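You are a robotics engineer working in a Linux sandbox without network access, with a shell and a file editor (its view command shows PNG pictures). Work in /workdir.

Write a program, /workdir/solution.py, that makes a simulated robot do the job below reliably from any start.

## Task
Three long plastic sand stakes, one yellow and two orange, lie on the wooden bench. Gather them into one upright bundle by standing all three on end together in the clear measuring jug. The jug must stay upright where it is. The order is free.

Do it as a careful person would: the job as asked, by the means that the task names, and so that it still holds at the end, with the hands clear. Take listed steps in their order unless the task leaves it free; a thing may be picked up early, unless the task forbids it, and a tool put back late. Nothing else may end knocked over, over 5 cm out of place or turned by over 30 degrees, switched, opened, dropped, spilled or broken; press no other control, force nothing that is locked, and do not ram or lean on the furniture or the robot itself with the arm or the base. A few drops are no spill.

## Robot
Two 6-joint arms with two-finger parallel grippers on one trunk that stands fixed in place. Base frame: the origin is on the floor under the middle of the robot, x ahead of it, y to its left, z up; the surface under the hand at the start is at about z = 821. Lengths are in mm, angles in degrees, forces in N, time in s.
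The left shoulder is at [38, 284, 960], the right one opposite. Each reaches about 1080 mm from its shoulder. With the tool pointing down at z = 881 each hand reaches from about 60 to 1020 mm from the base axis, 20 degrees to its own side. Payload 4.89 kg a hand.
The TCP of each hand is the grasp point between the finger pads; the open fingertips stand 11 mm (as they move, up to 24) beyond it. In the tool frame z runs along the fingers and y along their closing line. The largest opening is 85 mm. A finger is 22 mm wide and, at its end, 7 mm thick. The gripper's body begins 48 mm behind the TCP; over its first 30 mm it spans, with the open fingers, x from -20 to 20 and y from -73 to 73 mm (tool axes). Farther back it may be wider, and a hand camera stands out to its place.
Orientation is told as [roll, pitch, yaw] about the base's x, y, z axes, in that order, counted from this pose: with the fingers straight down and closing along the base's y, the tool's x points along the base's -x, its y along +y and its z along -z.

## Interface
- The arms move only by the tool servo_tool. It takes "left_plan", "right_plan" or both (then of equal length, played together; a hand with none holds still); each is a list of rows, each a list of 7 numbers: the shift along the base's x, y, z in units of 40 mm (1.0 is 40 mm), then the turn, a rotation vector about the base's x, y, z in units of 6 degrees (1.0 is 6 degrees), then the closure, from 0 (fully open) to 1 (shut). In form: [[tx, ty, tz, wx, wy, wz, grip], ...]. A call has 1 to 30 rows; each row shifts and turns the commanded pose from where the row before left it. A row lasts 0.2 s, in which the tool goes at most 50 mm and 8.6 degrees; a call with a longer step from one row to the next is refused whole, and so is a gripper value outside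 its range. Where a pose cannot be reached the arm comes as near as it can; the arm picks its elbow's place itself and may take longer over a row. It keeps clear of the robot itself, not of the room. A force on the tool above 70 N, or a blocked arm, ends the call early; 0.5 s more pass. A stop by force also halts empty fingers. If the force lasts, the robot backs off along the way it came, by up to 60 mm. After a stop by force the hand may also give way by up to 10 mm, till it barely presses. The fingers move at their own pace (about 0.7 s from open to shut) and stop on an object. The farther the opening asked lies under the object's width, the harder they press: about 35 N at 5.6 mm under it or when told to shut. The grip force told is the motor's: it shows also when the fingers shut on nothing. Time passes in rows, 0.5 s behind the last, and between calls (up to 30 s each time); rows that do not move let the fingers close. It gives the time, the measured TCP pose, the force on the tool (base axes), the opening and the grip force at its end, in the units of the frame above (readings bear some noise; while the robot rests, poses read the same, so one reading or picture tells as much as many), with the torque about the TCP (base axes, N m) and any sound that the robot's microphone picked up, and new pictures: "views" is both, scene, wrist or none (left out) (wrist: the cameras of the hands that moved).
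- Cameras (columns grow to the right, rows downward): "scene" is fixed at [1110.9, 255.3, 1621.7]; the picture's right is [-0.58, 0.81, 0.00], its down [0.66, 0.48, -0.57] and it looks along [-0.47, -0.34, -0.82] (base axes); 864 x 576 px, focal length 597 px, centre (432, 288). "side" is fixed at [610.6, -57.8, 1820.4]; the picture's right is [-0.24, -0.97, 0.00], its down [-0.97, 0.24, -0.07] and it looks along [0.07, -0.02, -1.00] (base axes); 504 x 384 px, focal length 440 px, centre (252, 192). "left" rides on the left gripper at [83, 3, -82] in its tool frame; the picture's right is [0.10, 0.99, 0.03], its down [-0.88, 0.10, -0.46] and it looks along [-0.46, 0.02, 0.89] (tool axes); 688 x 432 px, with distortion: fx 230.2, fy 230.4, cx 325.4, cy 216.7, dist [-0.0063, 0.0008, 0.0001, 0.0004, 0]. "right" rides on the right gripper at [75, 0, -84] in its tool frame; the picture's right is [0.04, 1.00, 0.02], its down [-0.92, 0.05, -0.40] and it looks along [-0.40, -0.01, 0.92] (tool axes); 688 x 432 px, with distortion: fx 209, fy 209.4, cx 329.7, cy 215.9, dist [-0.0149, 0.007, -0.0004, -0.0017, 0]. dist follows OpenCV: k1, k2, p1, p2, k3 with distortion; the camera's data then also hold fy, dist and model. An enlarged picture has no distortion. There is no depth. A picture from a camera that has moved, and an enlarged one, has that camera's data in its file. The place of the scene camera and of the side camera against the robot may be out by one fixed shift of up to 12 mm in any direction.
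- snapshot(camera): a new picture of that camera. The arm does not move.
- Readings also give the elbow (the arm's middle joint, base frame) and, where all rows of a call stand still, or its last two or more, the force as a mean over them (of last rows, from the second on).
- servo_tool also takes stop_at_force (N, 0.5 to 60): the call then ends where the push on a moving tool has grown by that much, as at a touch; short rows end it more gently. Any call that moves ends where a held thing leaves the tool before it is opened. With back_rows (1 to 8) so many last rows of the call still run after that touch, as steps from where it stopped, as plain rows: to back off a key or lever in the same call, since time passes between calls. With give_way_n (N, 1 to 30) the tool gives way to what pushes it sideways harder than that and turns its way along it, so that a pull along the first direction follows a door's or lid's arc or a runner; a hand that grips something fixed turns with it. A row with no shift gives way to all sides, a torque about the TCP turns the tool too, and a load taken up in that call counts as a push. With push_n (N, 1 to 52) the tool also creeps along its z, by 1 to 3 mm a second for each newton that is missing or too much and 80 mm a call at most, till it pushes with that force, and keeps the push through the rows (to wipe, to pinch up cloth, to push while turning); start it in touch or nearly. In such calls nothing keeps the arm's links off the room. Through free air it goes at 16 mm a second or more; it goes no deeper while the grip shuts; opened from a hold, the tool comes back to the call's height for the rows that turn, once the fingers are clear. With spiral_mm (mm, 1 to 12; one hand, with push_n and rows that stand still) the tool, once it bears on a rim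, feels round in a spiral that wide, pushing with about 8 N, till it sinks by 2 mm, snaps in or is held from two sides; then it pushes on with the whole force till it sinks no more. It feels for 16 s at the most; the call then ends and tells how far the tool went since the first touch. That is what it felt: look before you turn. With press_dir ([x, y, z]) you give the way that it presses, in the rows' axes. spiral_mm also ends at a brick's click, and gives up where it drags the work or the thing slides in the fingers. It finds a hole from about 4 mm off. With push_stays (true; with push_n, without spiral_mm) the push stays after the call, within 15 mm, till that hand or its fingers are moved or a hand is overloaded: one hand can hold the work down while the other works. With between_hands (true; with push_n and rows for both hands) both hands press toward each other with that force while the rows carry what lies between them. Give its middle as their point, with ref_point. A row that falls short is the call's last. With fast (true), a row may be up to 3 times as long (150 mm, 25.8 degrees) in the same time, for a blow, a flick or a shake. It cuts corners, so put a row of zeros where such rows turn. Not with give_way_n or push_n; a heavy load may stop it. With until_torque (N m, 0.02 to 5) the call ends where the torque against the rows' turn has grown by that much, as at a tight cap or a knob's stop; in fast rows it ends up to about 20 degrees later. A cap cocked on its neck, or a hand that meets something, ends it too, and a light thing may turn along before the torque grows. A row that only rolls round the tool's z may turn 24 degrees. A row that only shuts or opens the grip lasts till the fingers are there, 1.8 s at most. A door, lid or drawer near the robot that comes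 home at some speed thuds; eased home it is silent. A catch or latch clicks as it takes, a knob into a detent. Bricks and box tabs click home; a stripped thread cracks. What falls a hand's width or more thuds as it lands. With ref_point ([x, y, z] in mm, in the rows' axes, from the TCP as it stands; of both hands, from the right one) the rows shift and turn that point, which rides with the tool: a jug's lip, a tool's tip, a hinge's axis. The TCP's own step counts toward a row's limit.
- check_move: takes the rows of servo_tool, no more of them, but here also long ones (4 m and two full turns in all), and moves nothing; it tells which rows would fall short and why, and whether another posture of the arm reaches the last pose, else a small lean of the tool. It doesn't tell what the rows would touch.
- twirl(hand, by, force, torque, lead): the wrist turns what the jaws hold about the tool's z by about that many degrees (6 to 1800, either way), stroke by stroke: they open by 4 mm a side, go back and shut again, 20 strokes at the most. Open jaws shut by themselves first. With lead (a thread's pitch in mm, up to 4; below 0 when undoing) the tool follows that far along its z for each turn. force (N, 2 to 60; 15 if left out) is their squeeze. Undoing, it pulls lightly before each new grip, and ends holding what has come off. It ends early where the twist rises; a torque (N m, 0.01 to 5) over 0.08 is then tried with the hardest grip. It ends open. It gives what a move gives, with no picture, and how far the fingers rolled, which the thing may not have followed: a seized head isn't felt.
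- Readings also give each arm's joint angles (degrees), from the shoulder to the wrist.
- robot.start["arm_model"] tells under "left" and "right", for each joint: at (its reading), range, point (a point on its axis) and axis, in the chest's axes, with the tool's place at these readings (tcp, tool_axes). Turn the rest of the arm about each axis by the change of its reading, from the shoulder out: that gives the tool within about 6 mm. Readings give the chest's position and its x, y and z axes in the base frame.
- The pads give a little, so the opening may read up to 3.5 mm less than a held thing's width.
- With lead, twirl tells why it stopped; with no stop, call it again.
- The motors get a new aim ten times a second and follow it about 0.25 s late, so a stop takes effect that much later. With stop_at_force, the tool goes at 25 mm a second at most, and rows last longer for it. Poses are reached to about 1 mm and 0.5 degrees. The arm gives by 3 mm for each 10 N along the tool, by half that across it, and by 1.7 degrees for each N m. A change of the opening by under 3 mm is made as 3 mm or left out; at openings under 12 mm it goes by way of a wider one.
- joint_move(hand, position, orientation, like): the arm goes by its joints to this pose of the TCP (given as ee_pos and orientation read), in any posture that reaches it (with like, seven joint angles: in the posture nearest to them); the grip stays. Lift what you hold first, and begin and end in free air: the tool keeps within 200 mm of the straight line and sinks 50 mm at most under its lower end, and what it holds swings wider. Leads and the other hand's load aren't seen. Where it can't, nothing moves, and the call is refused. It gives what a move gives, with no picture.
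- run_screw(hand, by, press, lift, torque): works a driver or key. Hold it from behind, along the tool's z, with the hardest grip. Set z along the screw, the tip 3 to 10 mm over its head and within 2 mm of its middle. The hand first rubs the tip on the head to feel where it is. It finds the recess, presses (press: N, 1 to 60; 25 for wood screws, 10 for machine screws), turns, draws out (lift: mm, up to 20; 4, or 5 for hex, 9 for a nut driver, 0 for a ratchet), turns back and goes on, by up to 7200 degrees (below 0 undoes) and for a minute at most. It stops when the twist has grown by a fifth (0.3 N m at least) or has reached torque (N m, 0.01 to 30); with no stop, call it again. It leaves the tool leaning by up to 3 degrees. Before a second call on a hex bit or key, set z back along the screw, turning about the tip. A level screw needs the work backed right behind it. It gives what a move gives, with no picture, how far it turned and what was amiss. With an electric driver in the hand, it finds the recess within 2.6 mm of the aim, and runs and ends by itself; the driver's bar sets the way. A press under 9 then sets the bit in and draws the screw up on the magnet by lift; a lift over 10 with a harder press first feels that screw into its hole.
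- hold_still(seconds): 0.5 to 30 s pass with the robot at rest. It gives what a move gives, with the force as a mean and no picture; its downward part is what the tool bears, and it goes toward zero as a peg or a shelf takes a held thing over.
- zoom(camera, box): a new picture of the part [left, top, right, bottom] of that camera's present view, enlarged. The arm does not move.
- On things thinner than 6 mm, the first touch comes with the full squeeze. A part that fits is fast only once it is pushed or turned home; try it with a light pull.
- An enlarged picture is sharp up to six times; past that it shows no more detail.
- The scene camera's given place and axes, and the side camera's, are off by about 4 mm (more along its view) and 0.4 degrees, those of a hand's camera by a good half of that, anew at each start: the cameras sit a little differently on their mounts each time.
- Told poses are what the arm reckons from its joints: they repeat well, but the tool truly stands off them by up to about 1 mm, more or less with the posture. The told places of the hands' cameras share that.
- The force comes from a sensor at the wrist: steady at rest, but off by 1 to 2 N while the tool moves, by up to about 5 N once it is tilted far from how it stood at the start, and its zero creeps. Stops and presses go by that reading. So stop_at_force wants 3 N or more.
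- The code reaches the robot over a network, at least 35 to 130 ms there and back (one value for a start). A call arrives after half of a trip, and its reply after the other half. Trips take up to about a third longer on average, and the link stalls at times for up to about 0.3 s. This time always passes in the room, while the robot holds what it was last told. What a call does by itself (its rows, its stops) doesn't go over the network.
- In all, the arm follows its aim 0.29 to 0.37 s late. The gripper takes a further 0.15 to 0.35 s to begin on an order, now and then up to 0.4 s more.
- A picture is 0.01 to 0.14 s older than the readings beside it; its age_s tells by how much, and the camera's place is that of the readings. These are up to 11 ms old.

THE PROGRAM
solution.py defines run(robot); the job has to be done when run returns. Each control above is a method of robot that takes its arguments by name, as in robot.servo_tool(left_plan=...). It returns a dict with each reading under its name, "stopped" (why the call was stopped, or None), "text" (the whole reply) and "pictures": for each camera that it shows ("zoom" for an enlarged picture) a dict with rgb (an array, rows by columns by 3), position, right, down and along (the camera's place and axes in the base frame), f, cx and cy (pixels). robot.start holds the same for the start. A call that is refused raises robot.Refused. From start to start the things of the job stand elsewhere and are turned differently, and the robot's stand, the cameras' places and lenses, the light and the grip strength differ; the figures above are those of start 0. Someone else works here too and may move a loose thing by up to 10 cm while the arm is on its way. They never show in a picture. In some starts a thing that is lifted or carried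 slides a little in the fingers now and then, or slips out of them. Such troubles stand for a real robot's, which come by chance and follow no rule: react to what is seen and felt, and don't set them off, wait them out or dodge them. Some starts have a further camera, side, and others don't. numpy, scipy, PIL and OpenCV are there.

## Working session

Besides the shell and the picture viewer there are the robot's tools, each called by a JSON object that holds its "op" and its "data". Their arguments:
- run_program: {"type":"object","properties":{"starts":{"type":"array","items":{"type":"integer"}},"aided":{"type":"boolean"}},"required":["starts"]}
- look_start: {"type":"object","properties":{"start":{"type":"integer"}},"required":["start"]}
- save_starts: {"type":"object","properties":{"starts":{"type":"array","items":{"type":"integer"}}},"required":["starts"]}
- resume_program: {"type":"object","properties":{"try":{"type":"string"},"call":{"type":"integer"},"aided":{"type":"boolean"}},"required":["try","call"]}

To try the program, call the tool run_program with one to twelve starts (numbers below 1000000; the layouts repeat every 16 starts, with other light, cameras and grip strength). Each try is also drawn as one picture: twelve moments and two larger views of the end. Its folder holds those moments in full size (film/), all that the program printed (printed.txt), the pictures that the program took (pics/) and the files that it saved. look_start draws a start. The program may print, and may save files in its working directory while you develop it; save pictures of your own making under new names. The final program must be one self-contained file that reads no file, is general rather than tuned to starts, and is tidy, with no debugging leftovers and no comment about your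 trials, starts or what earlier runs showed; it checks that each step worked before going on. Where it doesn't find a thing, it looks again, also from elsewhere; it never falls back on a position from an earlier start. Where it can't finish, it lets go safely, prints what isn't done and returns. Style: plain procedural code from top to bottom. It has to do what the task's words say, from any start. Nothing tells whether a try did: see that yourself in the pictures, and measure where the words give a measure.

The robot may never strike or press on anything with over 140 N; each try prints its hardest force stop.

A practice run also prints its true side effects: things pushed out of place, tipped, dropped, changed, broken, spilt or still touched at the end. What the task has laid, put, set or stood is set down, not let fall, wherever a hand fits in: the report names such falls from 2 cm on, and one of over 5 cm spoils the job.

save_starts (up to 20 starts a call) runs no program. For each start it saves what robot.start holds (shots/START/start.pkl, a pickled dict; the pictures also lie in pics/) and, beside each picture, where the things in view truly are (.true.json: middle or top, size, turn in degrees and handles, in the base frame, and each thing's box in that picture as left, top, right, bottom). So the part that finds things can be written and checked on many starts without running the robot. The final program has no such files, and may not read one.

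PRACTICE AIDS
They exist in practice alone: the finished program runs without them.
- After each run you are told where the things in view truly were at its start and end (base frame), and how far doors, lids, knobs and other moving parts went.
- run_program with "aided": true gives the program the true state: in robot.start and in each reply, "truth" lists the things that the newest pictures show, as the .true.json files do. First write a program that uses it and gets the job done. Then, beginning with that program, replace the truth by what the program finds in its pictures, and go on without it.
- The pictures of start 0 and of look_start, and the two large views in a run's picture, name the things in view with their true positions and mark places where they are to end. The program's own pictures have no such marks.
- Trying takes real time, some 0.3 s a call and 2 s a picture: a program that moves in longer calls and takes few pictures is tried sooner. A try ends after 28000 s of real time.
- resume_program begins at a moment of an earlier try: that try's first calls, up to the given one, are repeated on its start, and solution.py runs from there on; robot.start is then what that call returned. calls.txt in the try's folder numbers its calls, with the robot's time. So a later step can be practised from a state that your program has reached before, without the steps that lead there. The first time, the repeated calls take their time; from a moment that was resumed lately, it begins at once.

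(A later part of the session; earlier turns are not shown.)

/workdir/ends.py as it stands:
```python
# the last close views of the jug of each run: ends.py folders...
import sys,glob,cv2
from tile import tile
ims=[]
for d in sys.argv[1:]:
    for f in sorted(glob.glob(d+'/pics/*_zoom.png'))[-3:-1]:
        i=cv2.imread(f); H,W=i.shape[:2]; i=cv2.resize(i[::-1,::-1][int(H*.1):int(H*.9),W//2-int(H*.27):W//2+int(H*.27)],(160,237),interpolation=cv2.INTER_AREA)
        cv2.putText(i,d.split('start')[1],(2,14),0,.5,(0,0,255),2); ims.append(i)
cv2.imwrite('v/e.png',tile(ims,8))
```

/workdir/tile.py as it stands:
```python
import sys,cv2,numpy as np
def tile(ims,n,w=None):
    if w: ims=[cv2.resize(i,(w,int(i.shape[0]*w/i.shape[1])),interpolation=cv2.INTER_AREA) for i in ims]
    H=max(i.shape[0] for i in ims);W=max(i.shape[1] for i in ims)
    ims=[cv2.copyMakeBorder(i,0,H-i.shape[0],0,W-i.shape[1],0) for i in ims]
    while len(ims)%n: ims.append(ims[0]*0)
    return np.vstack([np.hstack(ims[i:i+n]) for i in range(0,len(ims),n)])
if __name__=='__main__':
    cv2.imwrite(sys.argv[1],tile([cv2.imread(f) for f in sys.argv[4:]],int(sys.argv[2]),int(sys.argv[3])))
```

{"op": "run_program", "data": {"starts": [4812,4829,4846,4863,4880,4897,4919,4934,4949,4962,4984,5001]}}

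```text
start 4812: the program ran to its end; ended at 311 s after 192 calls; force stops 0; side effects: none; picture: runs/027_start4812/film.png
truly, at the start (base frame, mm): sand stake middle [733.0, 10.0, 823.0], turned 118.0 degrees; jug top [818.0, -177.0, 819.0], turned -177.0 degrees; sand stake middle [764.0, 231.0, 823.0], turned 179.0 degrees; sand stake middle [730.0, 444.0, 823.0], turned -36.0 degrees; measuring jug middle [805.0, -178.0, 882.0], turned -177.0 degrees; wash token middle [916.0, 421.0, 816.0], turned -134.0 degrees; soap bar middle [917.0, 319.0, 829.0], turned -79.0 degrees; coin middle [948.0, 378.0, 816.0], turned -174.0 degrees; wash token middle [948.0, 461.0, 816.0], turned -174.0 degrees; leather tab middle [897.0, 599.0, 816.0], turned -80.0 degrees; laundry capsule middle [944.0, 248.0, 823.0], turned -104.0 degrees
truly, at the end (base frame, mm): sand stake middle [820.0, -200.0, 911.0], turned 92.0 degrees; jug top [818.0, -177.0, 819.0], turned -177.0 degrees; sand stake middle [825.0, -161.0, 911.0], turned -170.0 degrees; sand stake middle [802.0, -177.0, 911.0], turned 175.0 degrees
truly, parts that move: clothes peg jaw turns from 0 (shut) to 13 (open) degrees: -0 at the start, -0 to -0 on the way, -0 at the end; clothes peg jaw turns from 0 (shut) to 13 (open) degrees: -0 at the start, -0 to -0 on the way, -0 at the end; clothes peg jaw turns from 0 (shut) to 13 (open) degrees: -0 at the start, -0 to -0 on the way, -0 at the end; yellow wind-up lantern light button slides from 0 (shut) to 3 (open) mm: -0 at the start, -0 to -0 on the way, -0 at the end; wind-up lantern crank turns from 0 (shut) to 360 (open) degrees: -0 at the start, -0 to -0 on the way, -0 at the end; red camp lantern light button slides from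 0 (shut) to 3 (open) mm: -0 at the start, -0 to -0 on the way, -0 at the end; yellow wind-up lantern bail turns from 0 (shut) to 90 (open) degrees: -0 at the start, -0 to -0 on the way, -0 at the end; red camp lantern bail turns from 0 (shut) to 90 (open) degrees: -0 at the start, -0 to -0 on the way, -0 at the end
The orange stake slipped out of the fingers.
The fingers missed the orange stake.
All three stakes stand upright in the jug.

start 4829: the program ran to its end; ended at 283 s after 171 calls; force stops 0; side effects: none; picture: runs/027_start4829/film.png
truly, at the start (base frame, mm): sand stake middle [743.0, -412.0, 922.0], turned -167.0 degrees; jug top [815.0, -68.0, 917.0], turned 162.0 degrees; recycling stand middle [-1399.0, -726.0, 362.0], turned 177.0 degrees; sand stake middle [741.0, 62.0, 922.0], turned 161.0 degrees; sand stake middle [746.0, 413.0, 922.0], turned -145.0 degrees; measuring jug middle [801.0, -63.0, 989.0], turned 162.0 degrees; soap bar middle [944.0, 224.0, 955.0], turned 0.0 degrees
truly, at the end (base frame, mm): sand stake middle [824.0, -47.0, 1021.0], turned -166.0 degrees; jug top [815.0, -68.0, 917.0], turned 162.0 degrees; recycling stand middle [-1399.0, -726.0, 362.0], turned 177.0 degrees; sand stake middle [801.0, -70.0, 1021.0], turned -180.0 degrees; sand stake middle [824.0, -90.0, 1021.0], turned 173.0 degrees
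truly, parts that move: clothes peg jaw turns from 0 (shut) to 13 (open) degrees: -0 at the start, -0 to -0 on the way, -0 at the end; clothes peg jaw turns from 0 (shut) to 13 (open) degrees: -0 at the start, -0 to -0 on the way, -0 at the end; clothes peg jaw turns from 0 (shut) to 13 (open) degrees: -0 at the start, -0 to -0 on the way, -0 at the end; yellow wind-up lantern light button slides from 0 (shut) to 3 (open) mm: -0 at the start, -0 to -0 on the way, -0 at the end; wind-up lantern crank turns from 0 (shut) to 360 (open) degrees: -0 at the start, -0 to -0 on the way, -0 at the end; yellow wind-up lantern bail turns from 0 (shut) to 90 (open) degrees: -0 at the start, -0 to -0 on the way, -0 at the end; clothes peg jaw turns from 0 (shut) to 13 (open) degrees: -0 at the start, -0 to -0 on the way, -0 at the end; laundry scale tare button slides from 0 (shut) to 3 (open) mm: -0 at the start, -0 to -0 on the way, -0 at the end
All three stakes stand upright in the jug.

start 4846: the program ran to its end; ended at 311 s after 191 calls; force stops 0; side effects: none; picture: runs/027_start4846/film.png
truly, at the start (base frame, mm): sand stake middle [771.0, -194.0, 851.0], turned -67.0 degrees; jug top [743.0, 54.0, 846.0], turned -146.0 degrees; recycling stand middle [-1129.0, -737.0, 337.0], turned -177.0 degrees; sand stake middle [718.0, 230.0, 851.0], turned -12.0 degrees; sand stake middle [719.0, 414.0, 851.0], turned -43.0 degrees; soap bar middle [920.0, 349.0, 881.0], turned -173.0 degrees; wash token middle [924.0, 455.0, 844.0], turned -137.0 degrees; measuring jug middle [732.0, 46.0, 912.0], turned -146.0 degrees; coin middle [955.0, 408.0, 844.0], turned -177.0 degrees; laundry capsule middle [942.0, 274.0, 851.0], turned -107.0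 degrees; wash token middle [961.0, 494.0, 844.0], turned -177.0 degrees; token drawer middle [835.0, 250.0, 731.0], slid to 0.0 (shut 0.0, open 343.0); leather tab middle [916.0, 640.0, 844.0], turned -83.0 degrees
truly, at the end (base frame, mm): sand stake middle [754.0, 33.0, 942.0], turned 63.0 degrees; jug top [743.0, 54.0, 846.0], turned -146.0 degrees; recycling stand middle [-1129.0, -737.0, 337.0], turned -177.0 degrees; sand stake middle [749.0, 69.0, 942.0], turned 63.0 degrees; sand stake middle [728.0, 51.0, 942.0], turned 180.0 degrees
truly, parts that move: token drawer slides from 0 (shut) to 343 (open) mm: 0 at the start, 0 to 0 on the way, 0 at the end; clothes peg jaw turns from 0 (shut) to 13 (open) degrees: -0 at the start, -0 to -0 on the way, -0 at the end; clothes peg jaw turns from 0 (shut) to 13 (open) degrees: -0 at the start, -0 to -0 on the way, -0 at the end; clothes peg jaw turns from 0 (shut) to 13 (open) degrees: -0 at the start, -0 to -0 on the way, -0 at the end; yellow wind-up lantern light button slides from 0 (shut) to 3 (open) mm: -0 at the start, -0 to -0 on the way, -0 at the end; red camp lantern light button slides from 0 (shut) to 3 (open) mm: -0 at the start, -0 to -0 on the way, -0 at the end; wind-up lantern crank turns from 0 (shut) to 360 (open) degrees: 0 at the start, 0 to 0 on the way, 0 at the end; yellow wind-up lantern bail turns from 0 (shut) to 90 (open) degrees: -0 at the start, -0 to -0 on the way, -0 at the end
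The orange stake slipped out of the fingers.
The orange stake slipped out of the fingers.
All three stakes stand upright in the jug.

start 4863: the program ran to its end; ended at 204 s after 140 calls; force stops 0; side effects: none; picture: runs/027_start4863/film.png
truly, at the start (base frame, mm): sand stake middle [758.0, -279.0, 819.0], turned 37.0 degrees; jug top [827.0, -68.0, 814.0], turned 26.0 degrees; sand stake middle [753.0, 150.0, 819.0], turned -3.0 degrees; sand stake middle [839.0, 424.0, 819.0], turned 179.0 degrees; soap bar middle [976.0, 256.0, 825.0], turned -86.0 degrees; wash token middle [987.0, 358.0, 812.0], turned -141.0 degrees; measuring jug middle [839.0, -62.0, 878.0], turned 26.0 degrees; coin middle [1014.0, 311.0, 812.0], turned 179.0 degrees; laundry capsule middle [993.0, 181.0, 819.0], turned -111.0 degrees; wash token middle [1025.0, 395.0, 812.0], turned 179.0 degrees; token drawer middle [888.0, 165.0, 702.0], slid to 0.0 (shut 0.0, open 335.0)
truly, at the end (base frame, mm): sand stake middle [841.0, -92.0, 907.0], turned -157.0 degrees; jug top [827.0, -68.0, 814.0], turned 26.0 degrees; sand stake middle [836.0, -52.0, 907.0], turned -156.0 degrees; sand stake middle [813.0, -72.0, 907.0], turned -170.0 degrees
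truly, parts that move: token drawer slides from 0 (shut) to 335 (open) mm: 0 at the start, 0 to 0 on the way, 0 at the end; clothes peg jaw turns from 0 (shut) to 13 (open) degrees: -0 at the start, -0 to -0 on the way, -0 at the end; yellow wind-up lantern light button slides from 0 (shut) to 3 (open) mm: -0 at the start, -0 to -0 on the way, -0 at the end; wind-up lantern crank turns from 0 (shut) to 360 (open) degrees: -0 at the start, -0 to -0 on the way, -0 at the end; red camp lantern light button slides from 0 (shut) to 3 (open) mm: -0 at the start, -0 to -0 on the way, -0 at the end; yellow wind-up lantern bail turns from 0 (shut) to 90 (open) degrees: -0 at the start, -0 to -0 on the way, -0 at the end; red camp lantern bail turns from 0 (shut) to 90 (open) degrees: -0 at the start, -0 to -0 on the way, -0 at the end; clothes peg jaw turns from 0 (shut) to 13 (open) degrees: -0 at the start, -0 to -0 on the way, -0 at the end
All three stakes stand upright in the jug.

start 4880: the program ran to its end; ended at 213 s after 138 calls; force stops 0; side effects: none; picture: runs/027_start4880/film.png
truly, at the start (base frame, mm): sand stake middle [784.0, -345.0, 829.0], turned 126.0 degrees; jug top [892.0, -62.0, 826.0], turned -180.0 degrees; recycling stand middle [-1177.0, -562.0, 327.0], turned 174.0 degrees; sand stake middle [830.0, 138.0, 829.0], turned 45.0 degrees; sand stake middle [706.0, 171.0, 829.0], turned -100.0 degrees; measuring jug middle [877.0, -62.0, 889.0], turned -180.0 degrees; clothes peg jaw middle [891.0, -340.0, 833.0], turned to -0.0 degrees (shut 0.0, open 13.0); clothes peg middle [891.0, -335.0, 827.0], turned 90.0 degrees; clothes peg jaw middle [925.0, -351.0, 833.0], turned to -0.0 degrees (shut 0.0, open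 13.0); clothes peg jaw middle [938.0, -327.0, 833.0], turned to -0.0 degrees (shut 0.0, open 13.0); clothes peg middle [923.0, -348.0, 827.0], turned 120.0 degrees; clothes peg middle [941.0, -331.0, 827.0], turned -61.0 degrees
truly, at the end (base frame, mm): sand stake middle [875.0, -64.0, 918.0], turned -4.0 degrees; jug top [892.0, -62.0, 826.0], turned -180.0 degrees; recycling stand middle [-1177.0, -562.0, 327.0], turned 174.0 degrees; sand stake middle [893.0, -84.0, 919.0], turned -4.0 degrees; sand stake middle [898.0, -47.0, 919.0], turned -4.0 degrees; yellow wind-up lantern light button middle [912.0, -619.0, 957.0], slid to -0.0 (shut 0.0, open 3.0); clothes peg jaw middle [891.0, -340.0, 833.0], turned to -0.0 degrees (shut 0.0, open 13.0); clothes peg middle [891.0, -335.0, 827.0], turned 90.0 degrees; yellow wind-up lantern bail middle [943.0, -622.0, 944.0], turned to -0.0 degrees (shut 0.0, open 90.0); wind-up lantern crank middle [864.0, -613.0, 862.0], turned to 0.0 degrees (shut 0.0, open 360.0); clothes peg jaw middle [925.0, -351.0, 833.0], turned to -0.0 degrees (shut 0.0, open 13.0); clothes peg middle [923.0, -348.0, 827.0], turned 120.0 degrees; rechargeable cell middle [930.0, -450.0, 831.0], turned -96.0 degrees; rechargeable cell middle [927.0, -476.0, 831.0], turned -96.0 degrees; wind-up lantern middle [912.0, -619.0, 887.0], turned -96.0 degrees; rechargeable cell middle [924.0, -501.0, 831.0], turned -96.0 degrees
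truly, parts that move: clothes peg jaw turns from 0 (shut) to 13 (open) degrees: -0 at the start, -0 to -0 on the way, -0 at the end; clothes peg jaw turns from 0 (shut) to 13 (open) degrees: -0 at the start, -0 to -0 on the way, -0 at the end; clothes peg jaw turns from 0 (shut) to 13 (open) degrees: -0 at the start, -0 to -0 on the way, -0 at the end; yellow wind-up lantern light button slides from 0 (shut) to 3 (open) mm: -0 at the start, -0 to -0 on the way, -0 at the end; yellow wind-up lantern bail turns from 0 (shut) to 90 (open) degrees: -0 at the start, -0 to -0 on the way, -0 at the end; wind-up lantern crank turns from 0 (shut) to 360 (open) degrees: 0 at the start, 0 to 0 on the way, 0 at the end; red camp lantern light button slides from 0 (shut) to 3 (open) mm: -0 at the start, -0 to -0 on the way, -0 at the end; red camp lantern bail turns from 0 (shut) to 90 (open) degrees: -0 at the start, -0 to -0 on the way, -0 at the end
All three stakes stand upright in the jug.

start 4897: the program ran to its end; ended at 213 s after 138 calls; force stops 0; side effects: none; picture: runs/027_start4897/film.png
truly, at the start (base frame, mm): sand stake middle [784.0, -425.0, 859.0], turned 148.0 degrees; jug top [742.0, -150.0, 855.0], turned 136.0 degrees; recycling stand middle [-1191.0, -794.0, 339.0], turned -178.0 degrees; sand stake middle [775.0, 208.0, 859.0], turned -100.0 degrees; sand stake middle [685.0, 241.0, 859.0], turned -95.0 degrees; measuring jug middle [732.0, -140.0, 921.0], turned 136.0 degrees; clothes peg jaw middle [899.0, -262.0, 865.0], turned to -0.0 degrees (shut 0.0, open 13.0); clothes peg middle [898.0, -257.0, 858.0], turned 98.0 degrees; soap bar middle [894.0, 284.0, 889.0], turned -176.0 degrees; clothes peg jaw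 middle [936.0, -268.0, 865.0], turned to -0.0 degrees (shut 0.0, open 13.0); clothes peg middle [933.0, -264.0, 858.0], turned 129.0 degrees; token drawer middle [808.0, 185.0, 738.0], slid to 0.0 (shut 0.0, open 348.0); battery drawer middle [821.0, -201.0, 738.0], slid to 0.0 (shut 0.0, open 348.0); clothes peg jaw middle [945.0, -240.0, 865.0], turned to -0.0 degrees (shut 0.0, open 13.0); laundry capsule middle [916.0, 208.0, 859.0], turned -108.0 degrees; clothes peg middle [948.0, -244.0, 858.0], turned -53.0 degrees
truly, at the end (base frame, mm): sand stake middle [749.0, -171.0, 951.0], turned -61.0 degrees; jug top [742.0, -150.0, 855.0], turned 136.0 degrees; recycling stand middle [-1191.0, -794.0, 339.0], turned -178.0 degrees; sand stake middle [725.0, -151.0, 951.0], turned -180.0 degrees; sand stake middle [748.0, -132.0, 951.0], turned -61.0 degrees
truly, parts that move: clothes peg jaw turns from 0 (shut) to 13 (open) degrees: -0 at the start, -0 to -0 on the way, -0 at the end; clothes peg jaw turns from 0 (shut) to 13 (open) degrees: -0 at the start, -0 to -0 on the way, -0 at the end; token drawer slides from 0 (shut) to 348 (open) mm: 0 at the start, 0 to 0 on the way, 0 at the end; battery drawer slides from 0 (shut) to 348 (open) mm: 0 at the start, 0 to 0 on the way, 0 at the end; clothes peg jaw turns from 0 (shut) to 13 (open) degrees: -0 at the start, -0 to -0 on the way, -0 at the end; yellow wind-up lantern light button slides from 0 (shut) to 3 (open) mm: -0 at the start, -0 to -0 on the way, -0 at the end; wind-up lantern crank turns from 0 (shut) to 360 (open) degrees: -0 at the start, -0 to -0 on the way, -0 at the end; yellow wind-up lantern bail turns from 0 (shut) to 90 (open) degrees: -0 at the start, -0 to -0 on the way, -0 at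 the end
All three stakes stand upright in the jug.

start 4919: the program ran to its end; ended at 246 s after 146 calls; force stops 0; side effects: none; picture: runs/027_start4919/film.png
truly, at the start (base frame, mm): sand stake middle [720.0, -340.0, 960.0], turned 68.0 degrees; jug top [769.0, 25.0, 955.0], turned -83.0 degrees; sand stake middle [799.0, 206.0, 960.0], turned 4.0 degrees; sand stake middle [803.0, 381.0, 960.0], turned -40.0 degrees; measuring jug middle [771.0, 10.0, 1029.0], turned -83.0 degrees
truly, at the end (base frame, mm): sand stake middle [781.0, 2.0, 1062.0], turned 116.0 degrees; jug top [769.0, 25.0, 955.0], turned -83.0 degrees; sand stake middle [753.0, 24.0, 1062.0], turned 116.0 degrees; sand stake middle [780.0, 44.0, 1062.0], turned 116.0 degrees
truly, parts that move: clothes peg jaw turns from 0 (shut) to 13 (open) degrees: -0 at the start, -0 to -0 on the way, -0 at the end; yellow wind-up lantern light button slides from 0 (shut) to 3 (open) mm: -0 at the start, -0 to -0 on the way, -0 at the end; wind-up lantern crank turns from 0 (shut) to 360 (open) degrees: -0 at the start, -0 to -0 on the way, -0 at the end; yellow wind-up lantern bail turns from 0 (shut) to 90 (open) degrees: -0 at the start, -0 to -0 on the way, -0 at the end; clothes peg jaw turns from 0 (shut) to 13 (open) degrees: -0 at the start, -0 to -0 on the way, -0 at the end; clothes peg jaw turns from 0 (shut) to 13 (open) degrees: -0 at the start, -0 to -0 on the way, -0 at the end; clothes peg jaw turns from 0 (shut) to 13 (open) degrees: -0 at the start, -0 to -0 on the way, -0 at the end; battery drawer slides from 0 (shut) to 385 (open) mm: 0 at the start, 0 to 0 on the way, 0 at the end
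All three stakes stand upright in the jug.

start 4934: the program ran to its end; ended at 273 s after 166 calls; force stops 0; side effects: none; picture: runs/027_start4934/film.png
truly, at the start (base frame, mm): sand stake middle [729.0, -7.0, 824.0], turned 75.0 degrees; jug top [890.0, 16.0, 821.0], turned 155.0 degrees; recycling stand middle [-1101.0, -692.0, 320.0], turned -179.0 degrees; sand stake middle [783.0, 221.0, 824.0], turned -19.0 degrees; sand stake middle [704.0, 382.0, 824.0], turned 81.0 degrees; measuring jug middle [876.0, 22.0, 885.0], turned 155.0 degrees
truly, at the end (base frame, mm): sand stake middle [895.0, -6.0, 915.0], turned -4.0 degrees; jug top [889.0, 16.0, 821.0], turned 155.0 degrees; recycling stand middle [-1101.0, -692.0, 320.0], turned -179.0 degrees; sand stake middle [877.0, 14.0, 915.0], turned -170.0 degrees; sand stake middle [892.0, 33.0, 915.0], turned -4.0 degrees; yellow wind-up lantern light button middle [994.0, -492.0, 954.0], slid to -0.0 (shut 0.0, open 3.0); soap bar middle [945.0, 313.0, 830.0], turned -84.0 degrees
truly, parts that move: clothes peg jaw turns from 0 (shut) to 13 (open) degrees: -0 at the start, -0 to -0 on the way, -0 at the end; clothes peg jaw turns from 0 (shut) to 13 (open) degrees: -0 at the start, -0 to -0 on the way, -0 at the end; clothes peg jaw turns from 0 (shut) to 13 (open) degrees: -0 at the start, -0 to -0 on the way, -0 at the end; yellow wind-up lantern light button slides from 0 (shut) to 3 (open) mm: -0 at the start, -0 to -0 on the way, -0 at the end; wind-up lantern crank turns from 0 (shut) to 360 (open) degrees: -0 at the start, -0 to -0 on the way, -0 at the end; red camp lantern light button slides from 0 (shut) to 3 (open) mm: -0 at the start, -0 to -0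 on the way, -0 at the end; yellow wind-up lantern bail turns from 0 (shut) to 90 (open) degrees: -0 at the start, -0 to -0 on the way, -0 at the end; red camp lantern bail turns from 0 (shut) to 90 (open) degrees: -0 at the start, -0 to -0 on the way, -0 at the end
The fingers missed the orange stake.
All three stakes stand upright in the jug.

start 4949: the program ran to its end; ended at 294 s after 166 calls; force stops 0; side effects: none; picture: runs/027_start4949/film.png
truly, at the start (base frame, mm): sand stake middle [784.0, -367.0, 903.0], turned 45.0 degrees; jug top [757.0, 14.0, 899.0], turned -21.0 degrees; recycling stand middle [-1258.0, -808.0, 352.0], turned -178.0 degrees; sand stake middle [766.0, 199.0, 903.0], turned 5.0 degrees; sand stake middle [746.0, 308.0, 903.0], turned 34.0 degrees; measuring jug middle [771.0, 9.0, 969.0], turned -21.0 degrees
truly, at the end (base frame, mm): sand stake middle [769.0, -10.0, 1001.0], turned 161.0 degrees; jug top [757.0, 14.0, 899.0], turned -21.0 degrees; recycling stand middle [-1258.0, -808.0, 352.0], turned -178.0 degrees; sand stake middle [745.0, 11.0, 1001.0], turned 161.0 degrees; sand stake middle [768.0, 29.0, 1001.0], turned 161.0 degrees
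truly, parts that move: clothes peg jaw turns from 0 (shut) to 13 (open) degrees: -0 at the start, -0 to -0 on the way, -0 at the end; yellow wind-up lantern light button slides from 0 (shut) to 3 (open) mm: -0 at the start, -0 to -0 on the way, -0 at the end; wind-up lantern crank turns from 0 (shut) to 360 (open) degrees: -0 at the start, -0 to -0 on the way, -0 at the end; red camp lantern light button slides from 0 (shut) to 3 (open) mm: -0 at the start, -0 to -0 on the way, -0 at the end; yellow wind-up lantern bail turns from 0 (shut) to 90 (open) degrees: -0 at the start, -0 to -0 on the way, -0 at the end; clothes peg jaw turns from 0 (shut) to 13 (open) degrees: -0 at the start, -0 to -0 on the way, -0 at the end; clothes peg jaw turns from 0 (shut) to 13 (open) degrees: -0 at the start, -0 to -0 on the way, -0 at the end; clothes peg jaw turns from 0 (shut) to 13 (open) degrees: -0 at the start, -0 to -0 on the way, -0 at the end
The fingers missed the yellow stake.
All three stakes stand upright in the jug.

start 4962: the program ran to its end; ended at 209 s after 138 calls; force stops 0; side effects: none; picture: runs/027_start4962/film.png
truly, at the start (base frame, mm): sand stake middle [719.0, -291.0, 831.0], turned -84.0 degrees; jug top [759.0, -59.0, 826.0], turned -2.0 degrees; sand stake middle [770.0, 311.0, 831.0], turned -99.0 degrees; sand stake middle [866.0, 370.0, 831.0], turned 100.0 degrees; measuring jug middle [773.0, -59.0, 891.0], turned -2.0 degrees
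truly, at the end (base frame, mm): sand stake middle [764.0, -81.0, 921.0], turned 177.0 degrees; jug top [759.0, -59.0, 826.0], turned -2.0 degrees; sand stake middle [767.0, -41.0, 921.0], turned 178.0 degrees; sand stake middle [743.0, -60.0, 921.0], turned 178.0 degrees
truly, parts that move: yellow wind-up lantern light button slides from 0 (shut) to 3 (open) mm: -0 at the start, -0 to -0 on the way, -0 at the end; clothes peg jaw turns from 0 (shut) to 13 (open) degrees: -0 at the start, -0 to -0 on the way, -0 at the end; wind-up lantern crank turns from 0 (shut) to 360 (open) degrees: -0 at the start, -0 to -0 on the way, -0 at the end; yellow wind-up lantern bail turns from 0 (shut) to 90 (open) degrees: -0 at the start, -0 to -0 on the way, -0 at the end; red camp lantern light button slides from 0 (shut) to 3 (open) mm: -0 at the start, -0 to -0 on the way, -0 at the end; token drawer slides from 0 (shut) to 340 (open) mm: 0 at the start, 0 to 0 on the way, 0 at the end; laundry scale tare button slides from 0 (shut) to 3 (open) mm: -0 at the start, -0 to -0 on the way, -0 at the end; capsule drawer slides from 0 (shut) to 377 (open) mm: 0 at the start, 0 to 0 on the way, 0 at the end
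All three stakes stand upright in the jug.

start 4984: the program ran to its end; ended at 272 s after 165 calls; force stops 0; side effects: none; picture: runs/027_start4984/film.png
truly, at the start (base frame, mm): sand stake middle [847.0, -171.0, 858.0], turned 93.0 degrees; jug top [775.0, 55.0, 854.0], turned -177.0 degrees; sand stake middle [675.0, 259.0, 858.0], turned -69.0 degrees; sand stake middle [814.0, 351.0, 858.0], turned 66.0 degrees; measuring jug middle [761.0, 54.0, 920.0], turned -177.0 degrees; soap bar middle [918.0, 334.0, 864.0], turned -83.0 degrees; wash token middle [924.0, 440.0, 851.0], turned -138.0 degrees
truly, at the end (base frame, mm): sand stake middle [761.0, 53.0, 950.0], turned 180.0 degrees; jug top [775.0, 55.0, 854.0], turned -177.0 degrees; sand stake middle [781.0, 31.0, 950.0], turned 11.0 degrees; sand stake middle [784.0, 69.0, 950.0], turned 10.0 degrees
truly, parts that move: clothes peg jaw turns from 0 (shut) to 13 (open) degrees: -0 at the start, -0 to -0 on the way, -0 at the end; clothes peg jaw turns from 0 (shut) to 13 (open) degrees: -0 at the start, -0 to -0 on the way, -0 at the end; clothes peg jaw turns from 0 (shut) to 13 (open) degrees: -0 at the start, -0 to -0 on the way, -0 at the end; yellow wind-up lantern light button slides from 0 (shut) to 3 (open) mm: -0 at the start, -0 to -0 on the way, -0 at the end; red camp lantern light button slides from 0 (shut) to 3 (open) mm: -0 at the start, -0 to -0 on the way, -0 at the end; wind-up lantern crank turns from 0 (shut) to 360 (open) degrees: -0 at the start, -0 to -0 on the way, -0 at the end; red camp lantern bail turns from 0 (shut) to 90 (open) degrees: -0 at the start, -0 to -0 on the way, -0 at the end; yellow wind-up lantern bail turns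 from 0 (shut) to 90 (open) degrees: -0 at the start, -0 to -0 on the way, -0 at the end
The fingers missed the orange stake.
All three stakes stand upright in the jug.

start 5001: the program ran to its end; ended at 216 s after 139 calls; force stops 0; side effects: none; picture: runs/027_start5001/film.png
truly, at the start (base frame, mm): sand stake middle [779.0, -346.0, 832.0], turned 95.0 degrees; jug top [821.0, 38.0, 828.0], turned 9.0 degrees; recycling stand middle [-1035.0, -829.0, 331.0], turned -175.0 degrees; sand stake middle [817.0, 186.0, 832.0], turned -8.0 degrees; sand stake middle [808.0, 312.0, 832.0], turned 97.0 degrees; soap bar middle [925.0, 303.0, 838.0], turned -80.0 degrees; wash token middle [926.0, 405.0, 825.0], turned -135.0 degrees; coin middle [957.0, 361.0, 825.0], turned -175.0 degrees; wash token middle [960.0, 445.0, 825.0], turned -175.0 degrees; laundry capsule middle [949.0, 230.0, 832.0], turned -105.0 degrees; measuring jug middle [835.0, 40.0, 891.0], turned 9.0 degrees; leather tab middle [911.0, 586.0, 825.0], turned -81.0 degrees; token drawer middle [846.0, 203.0, 715.0], slid to 0.0 (shut 0.0, open 335.0); leather tab middle [905.0, 656.0, 825.0], turned -85.0 degrees
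truly, at the end (base frame, mm): sand stake middle [833.0, 16.0, 921.0], turned -159.0 degrees; jug top [821.0, 38.0, 828.0], turned 9.0 degrees; recycling stand middle [-1035.0, -829.0, 331.0], turned -175.0 degrees; sand stake middle [807.0, 34.0, 921.0], turned -169.0 degrees; sand stake middle [829.0, 54.0, 921.0], turned -158.0 degrees
truly, parts that move: token drawer slides from 0 (shut) to 335 (open) mm: 0 at the start, 0 to 0 on the way, 0 at the end; clothes peg jaw turns from 0 (shut) to 13 (open) degrees: -0 at the start, -0 to -0 on the way, -0 at the end; clothes peg jaw turns from 0 (shut) to 13 (open) degrees: -0 at the start, -0 to -0 on the way, -0 at the end; clothes peg jaw turns from 0 (shut) to 13 (open) degrees: -0 at the start, -0 to -0 on the way, -0 at the end; yellow wind-up lantern light button slides from 0 (shut) to 3 (open) mm: -0 at the start, -0 to -0 on the way, -0 at the end; wind-up lantern crank turns from 0 (shut) to 360 (open) degrees: -0 at the start, -0 to -0 on the way, -0 at the end; red camp lantern light button slides from 0 (shut) to 3 (open) mm: -0 at the start, -0 to -0 on the way, -0 at the end; yellow wind-up lantern bail turns from 0 (shut) to 90 (open) degrees: -0 at the start, -0 to -0 on the way, -0 at the end
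All three stakes stand upright in the jug.
```

```bash
cd /workdir && python3 ends.py runs/027_* && cmp solution.py runs/027_start5001/solution.py && echo same && grep -n "#" solution.py | cut -c1-130; grep -c -i "truth\|open(\|pickle" solution.py
```

```text
same
19:# ---------------------------------------------------------------- geometry
20:# A pose is a pair: a point and a matrix whose columns are the axes.
75:# The shapes at nominal size; their real size is measured. A stake's origin is the middle of
76:# its head, with x away from its point and z on the side of its rib.
84:# ---------------------------------------------------------------- pictures
213:# ---------------------------------------------------------------- finding the stakes
287:    count = 5 if len(views) > 1 else 4  # its height shows only in several views
369:# ---------------------------------------------------------------- finding the jug
444:# ---------------------------------------------------------------- the arms
526:# ---------------------------------------------------------------- keeping clear
639:# ---------------------------------------------------------------- planning
814:# ---------------------------------------------------------------- moving
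901:# ---------------------------------------------------------------- looking
1056:# ---------------------------------------------------------------- the steps of the job
0
```

View /workdir/v/e.png

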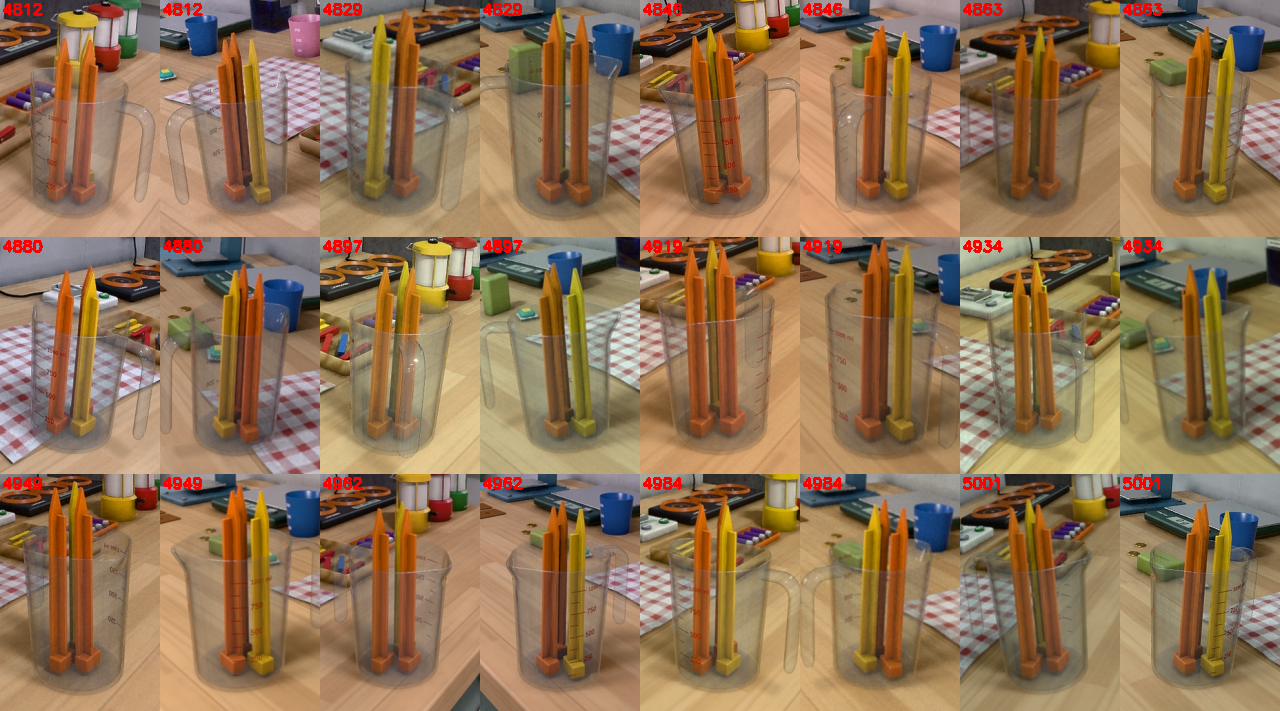

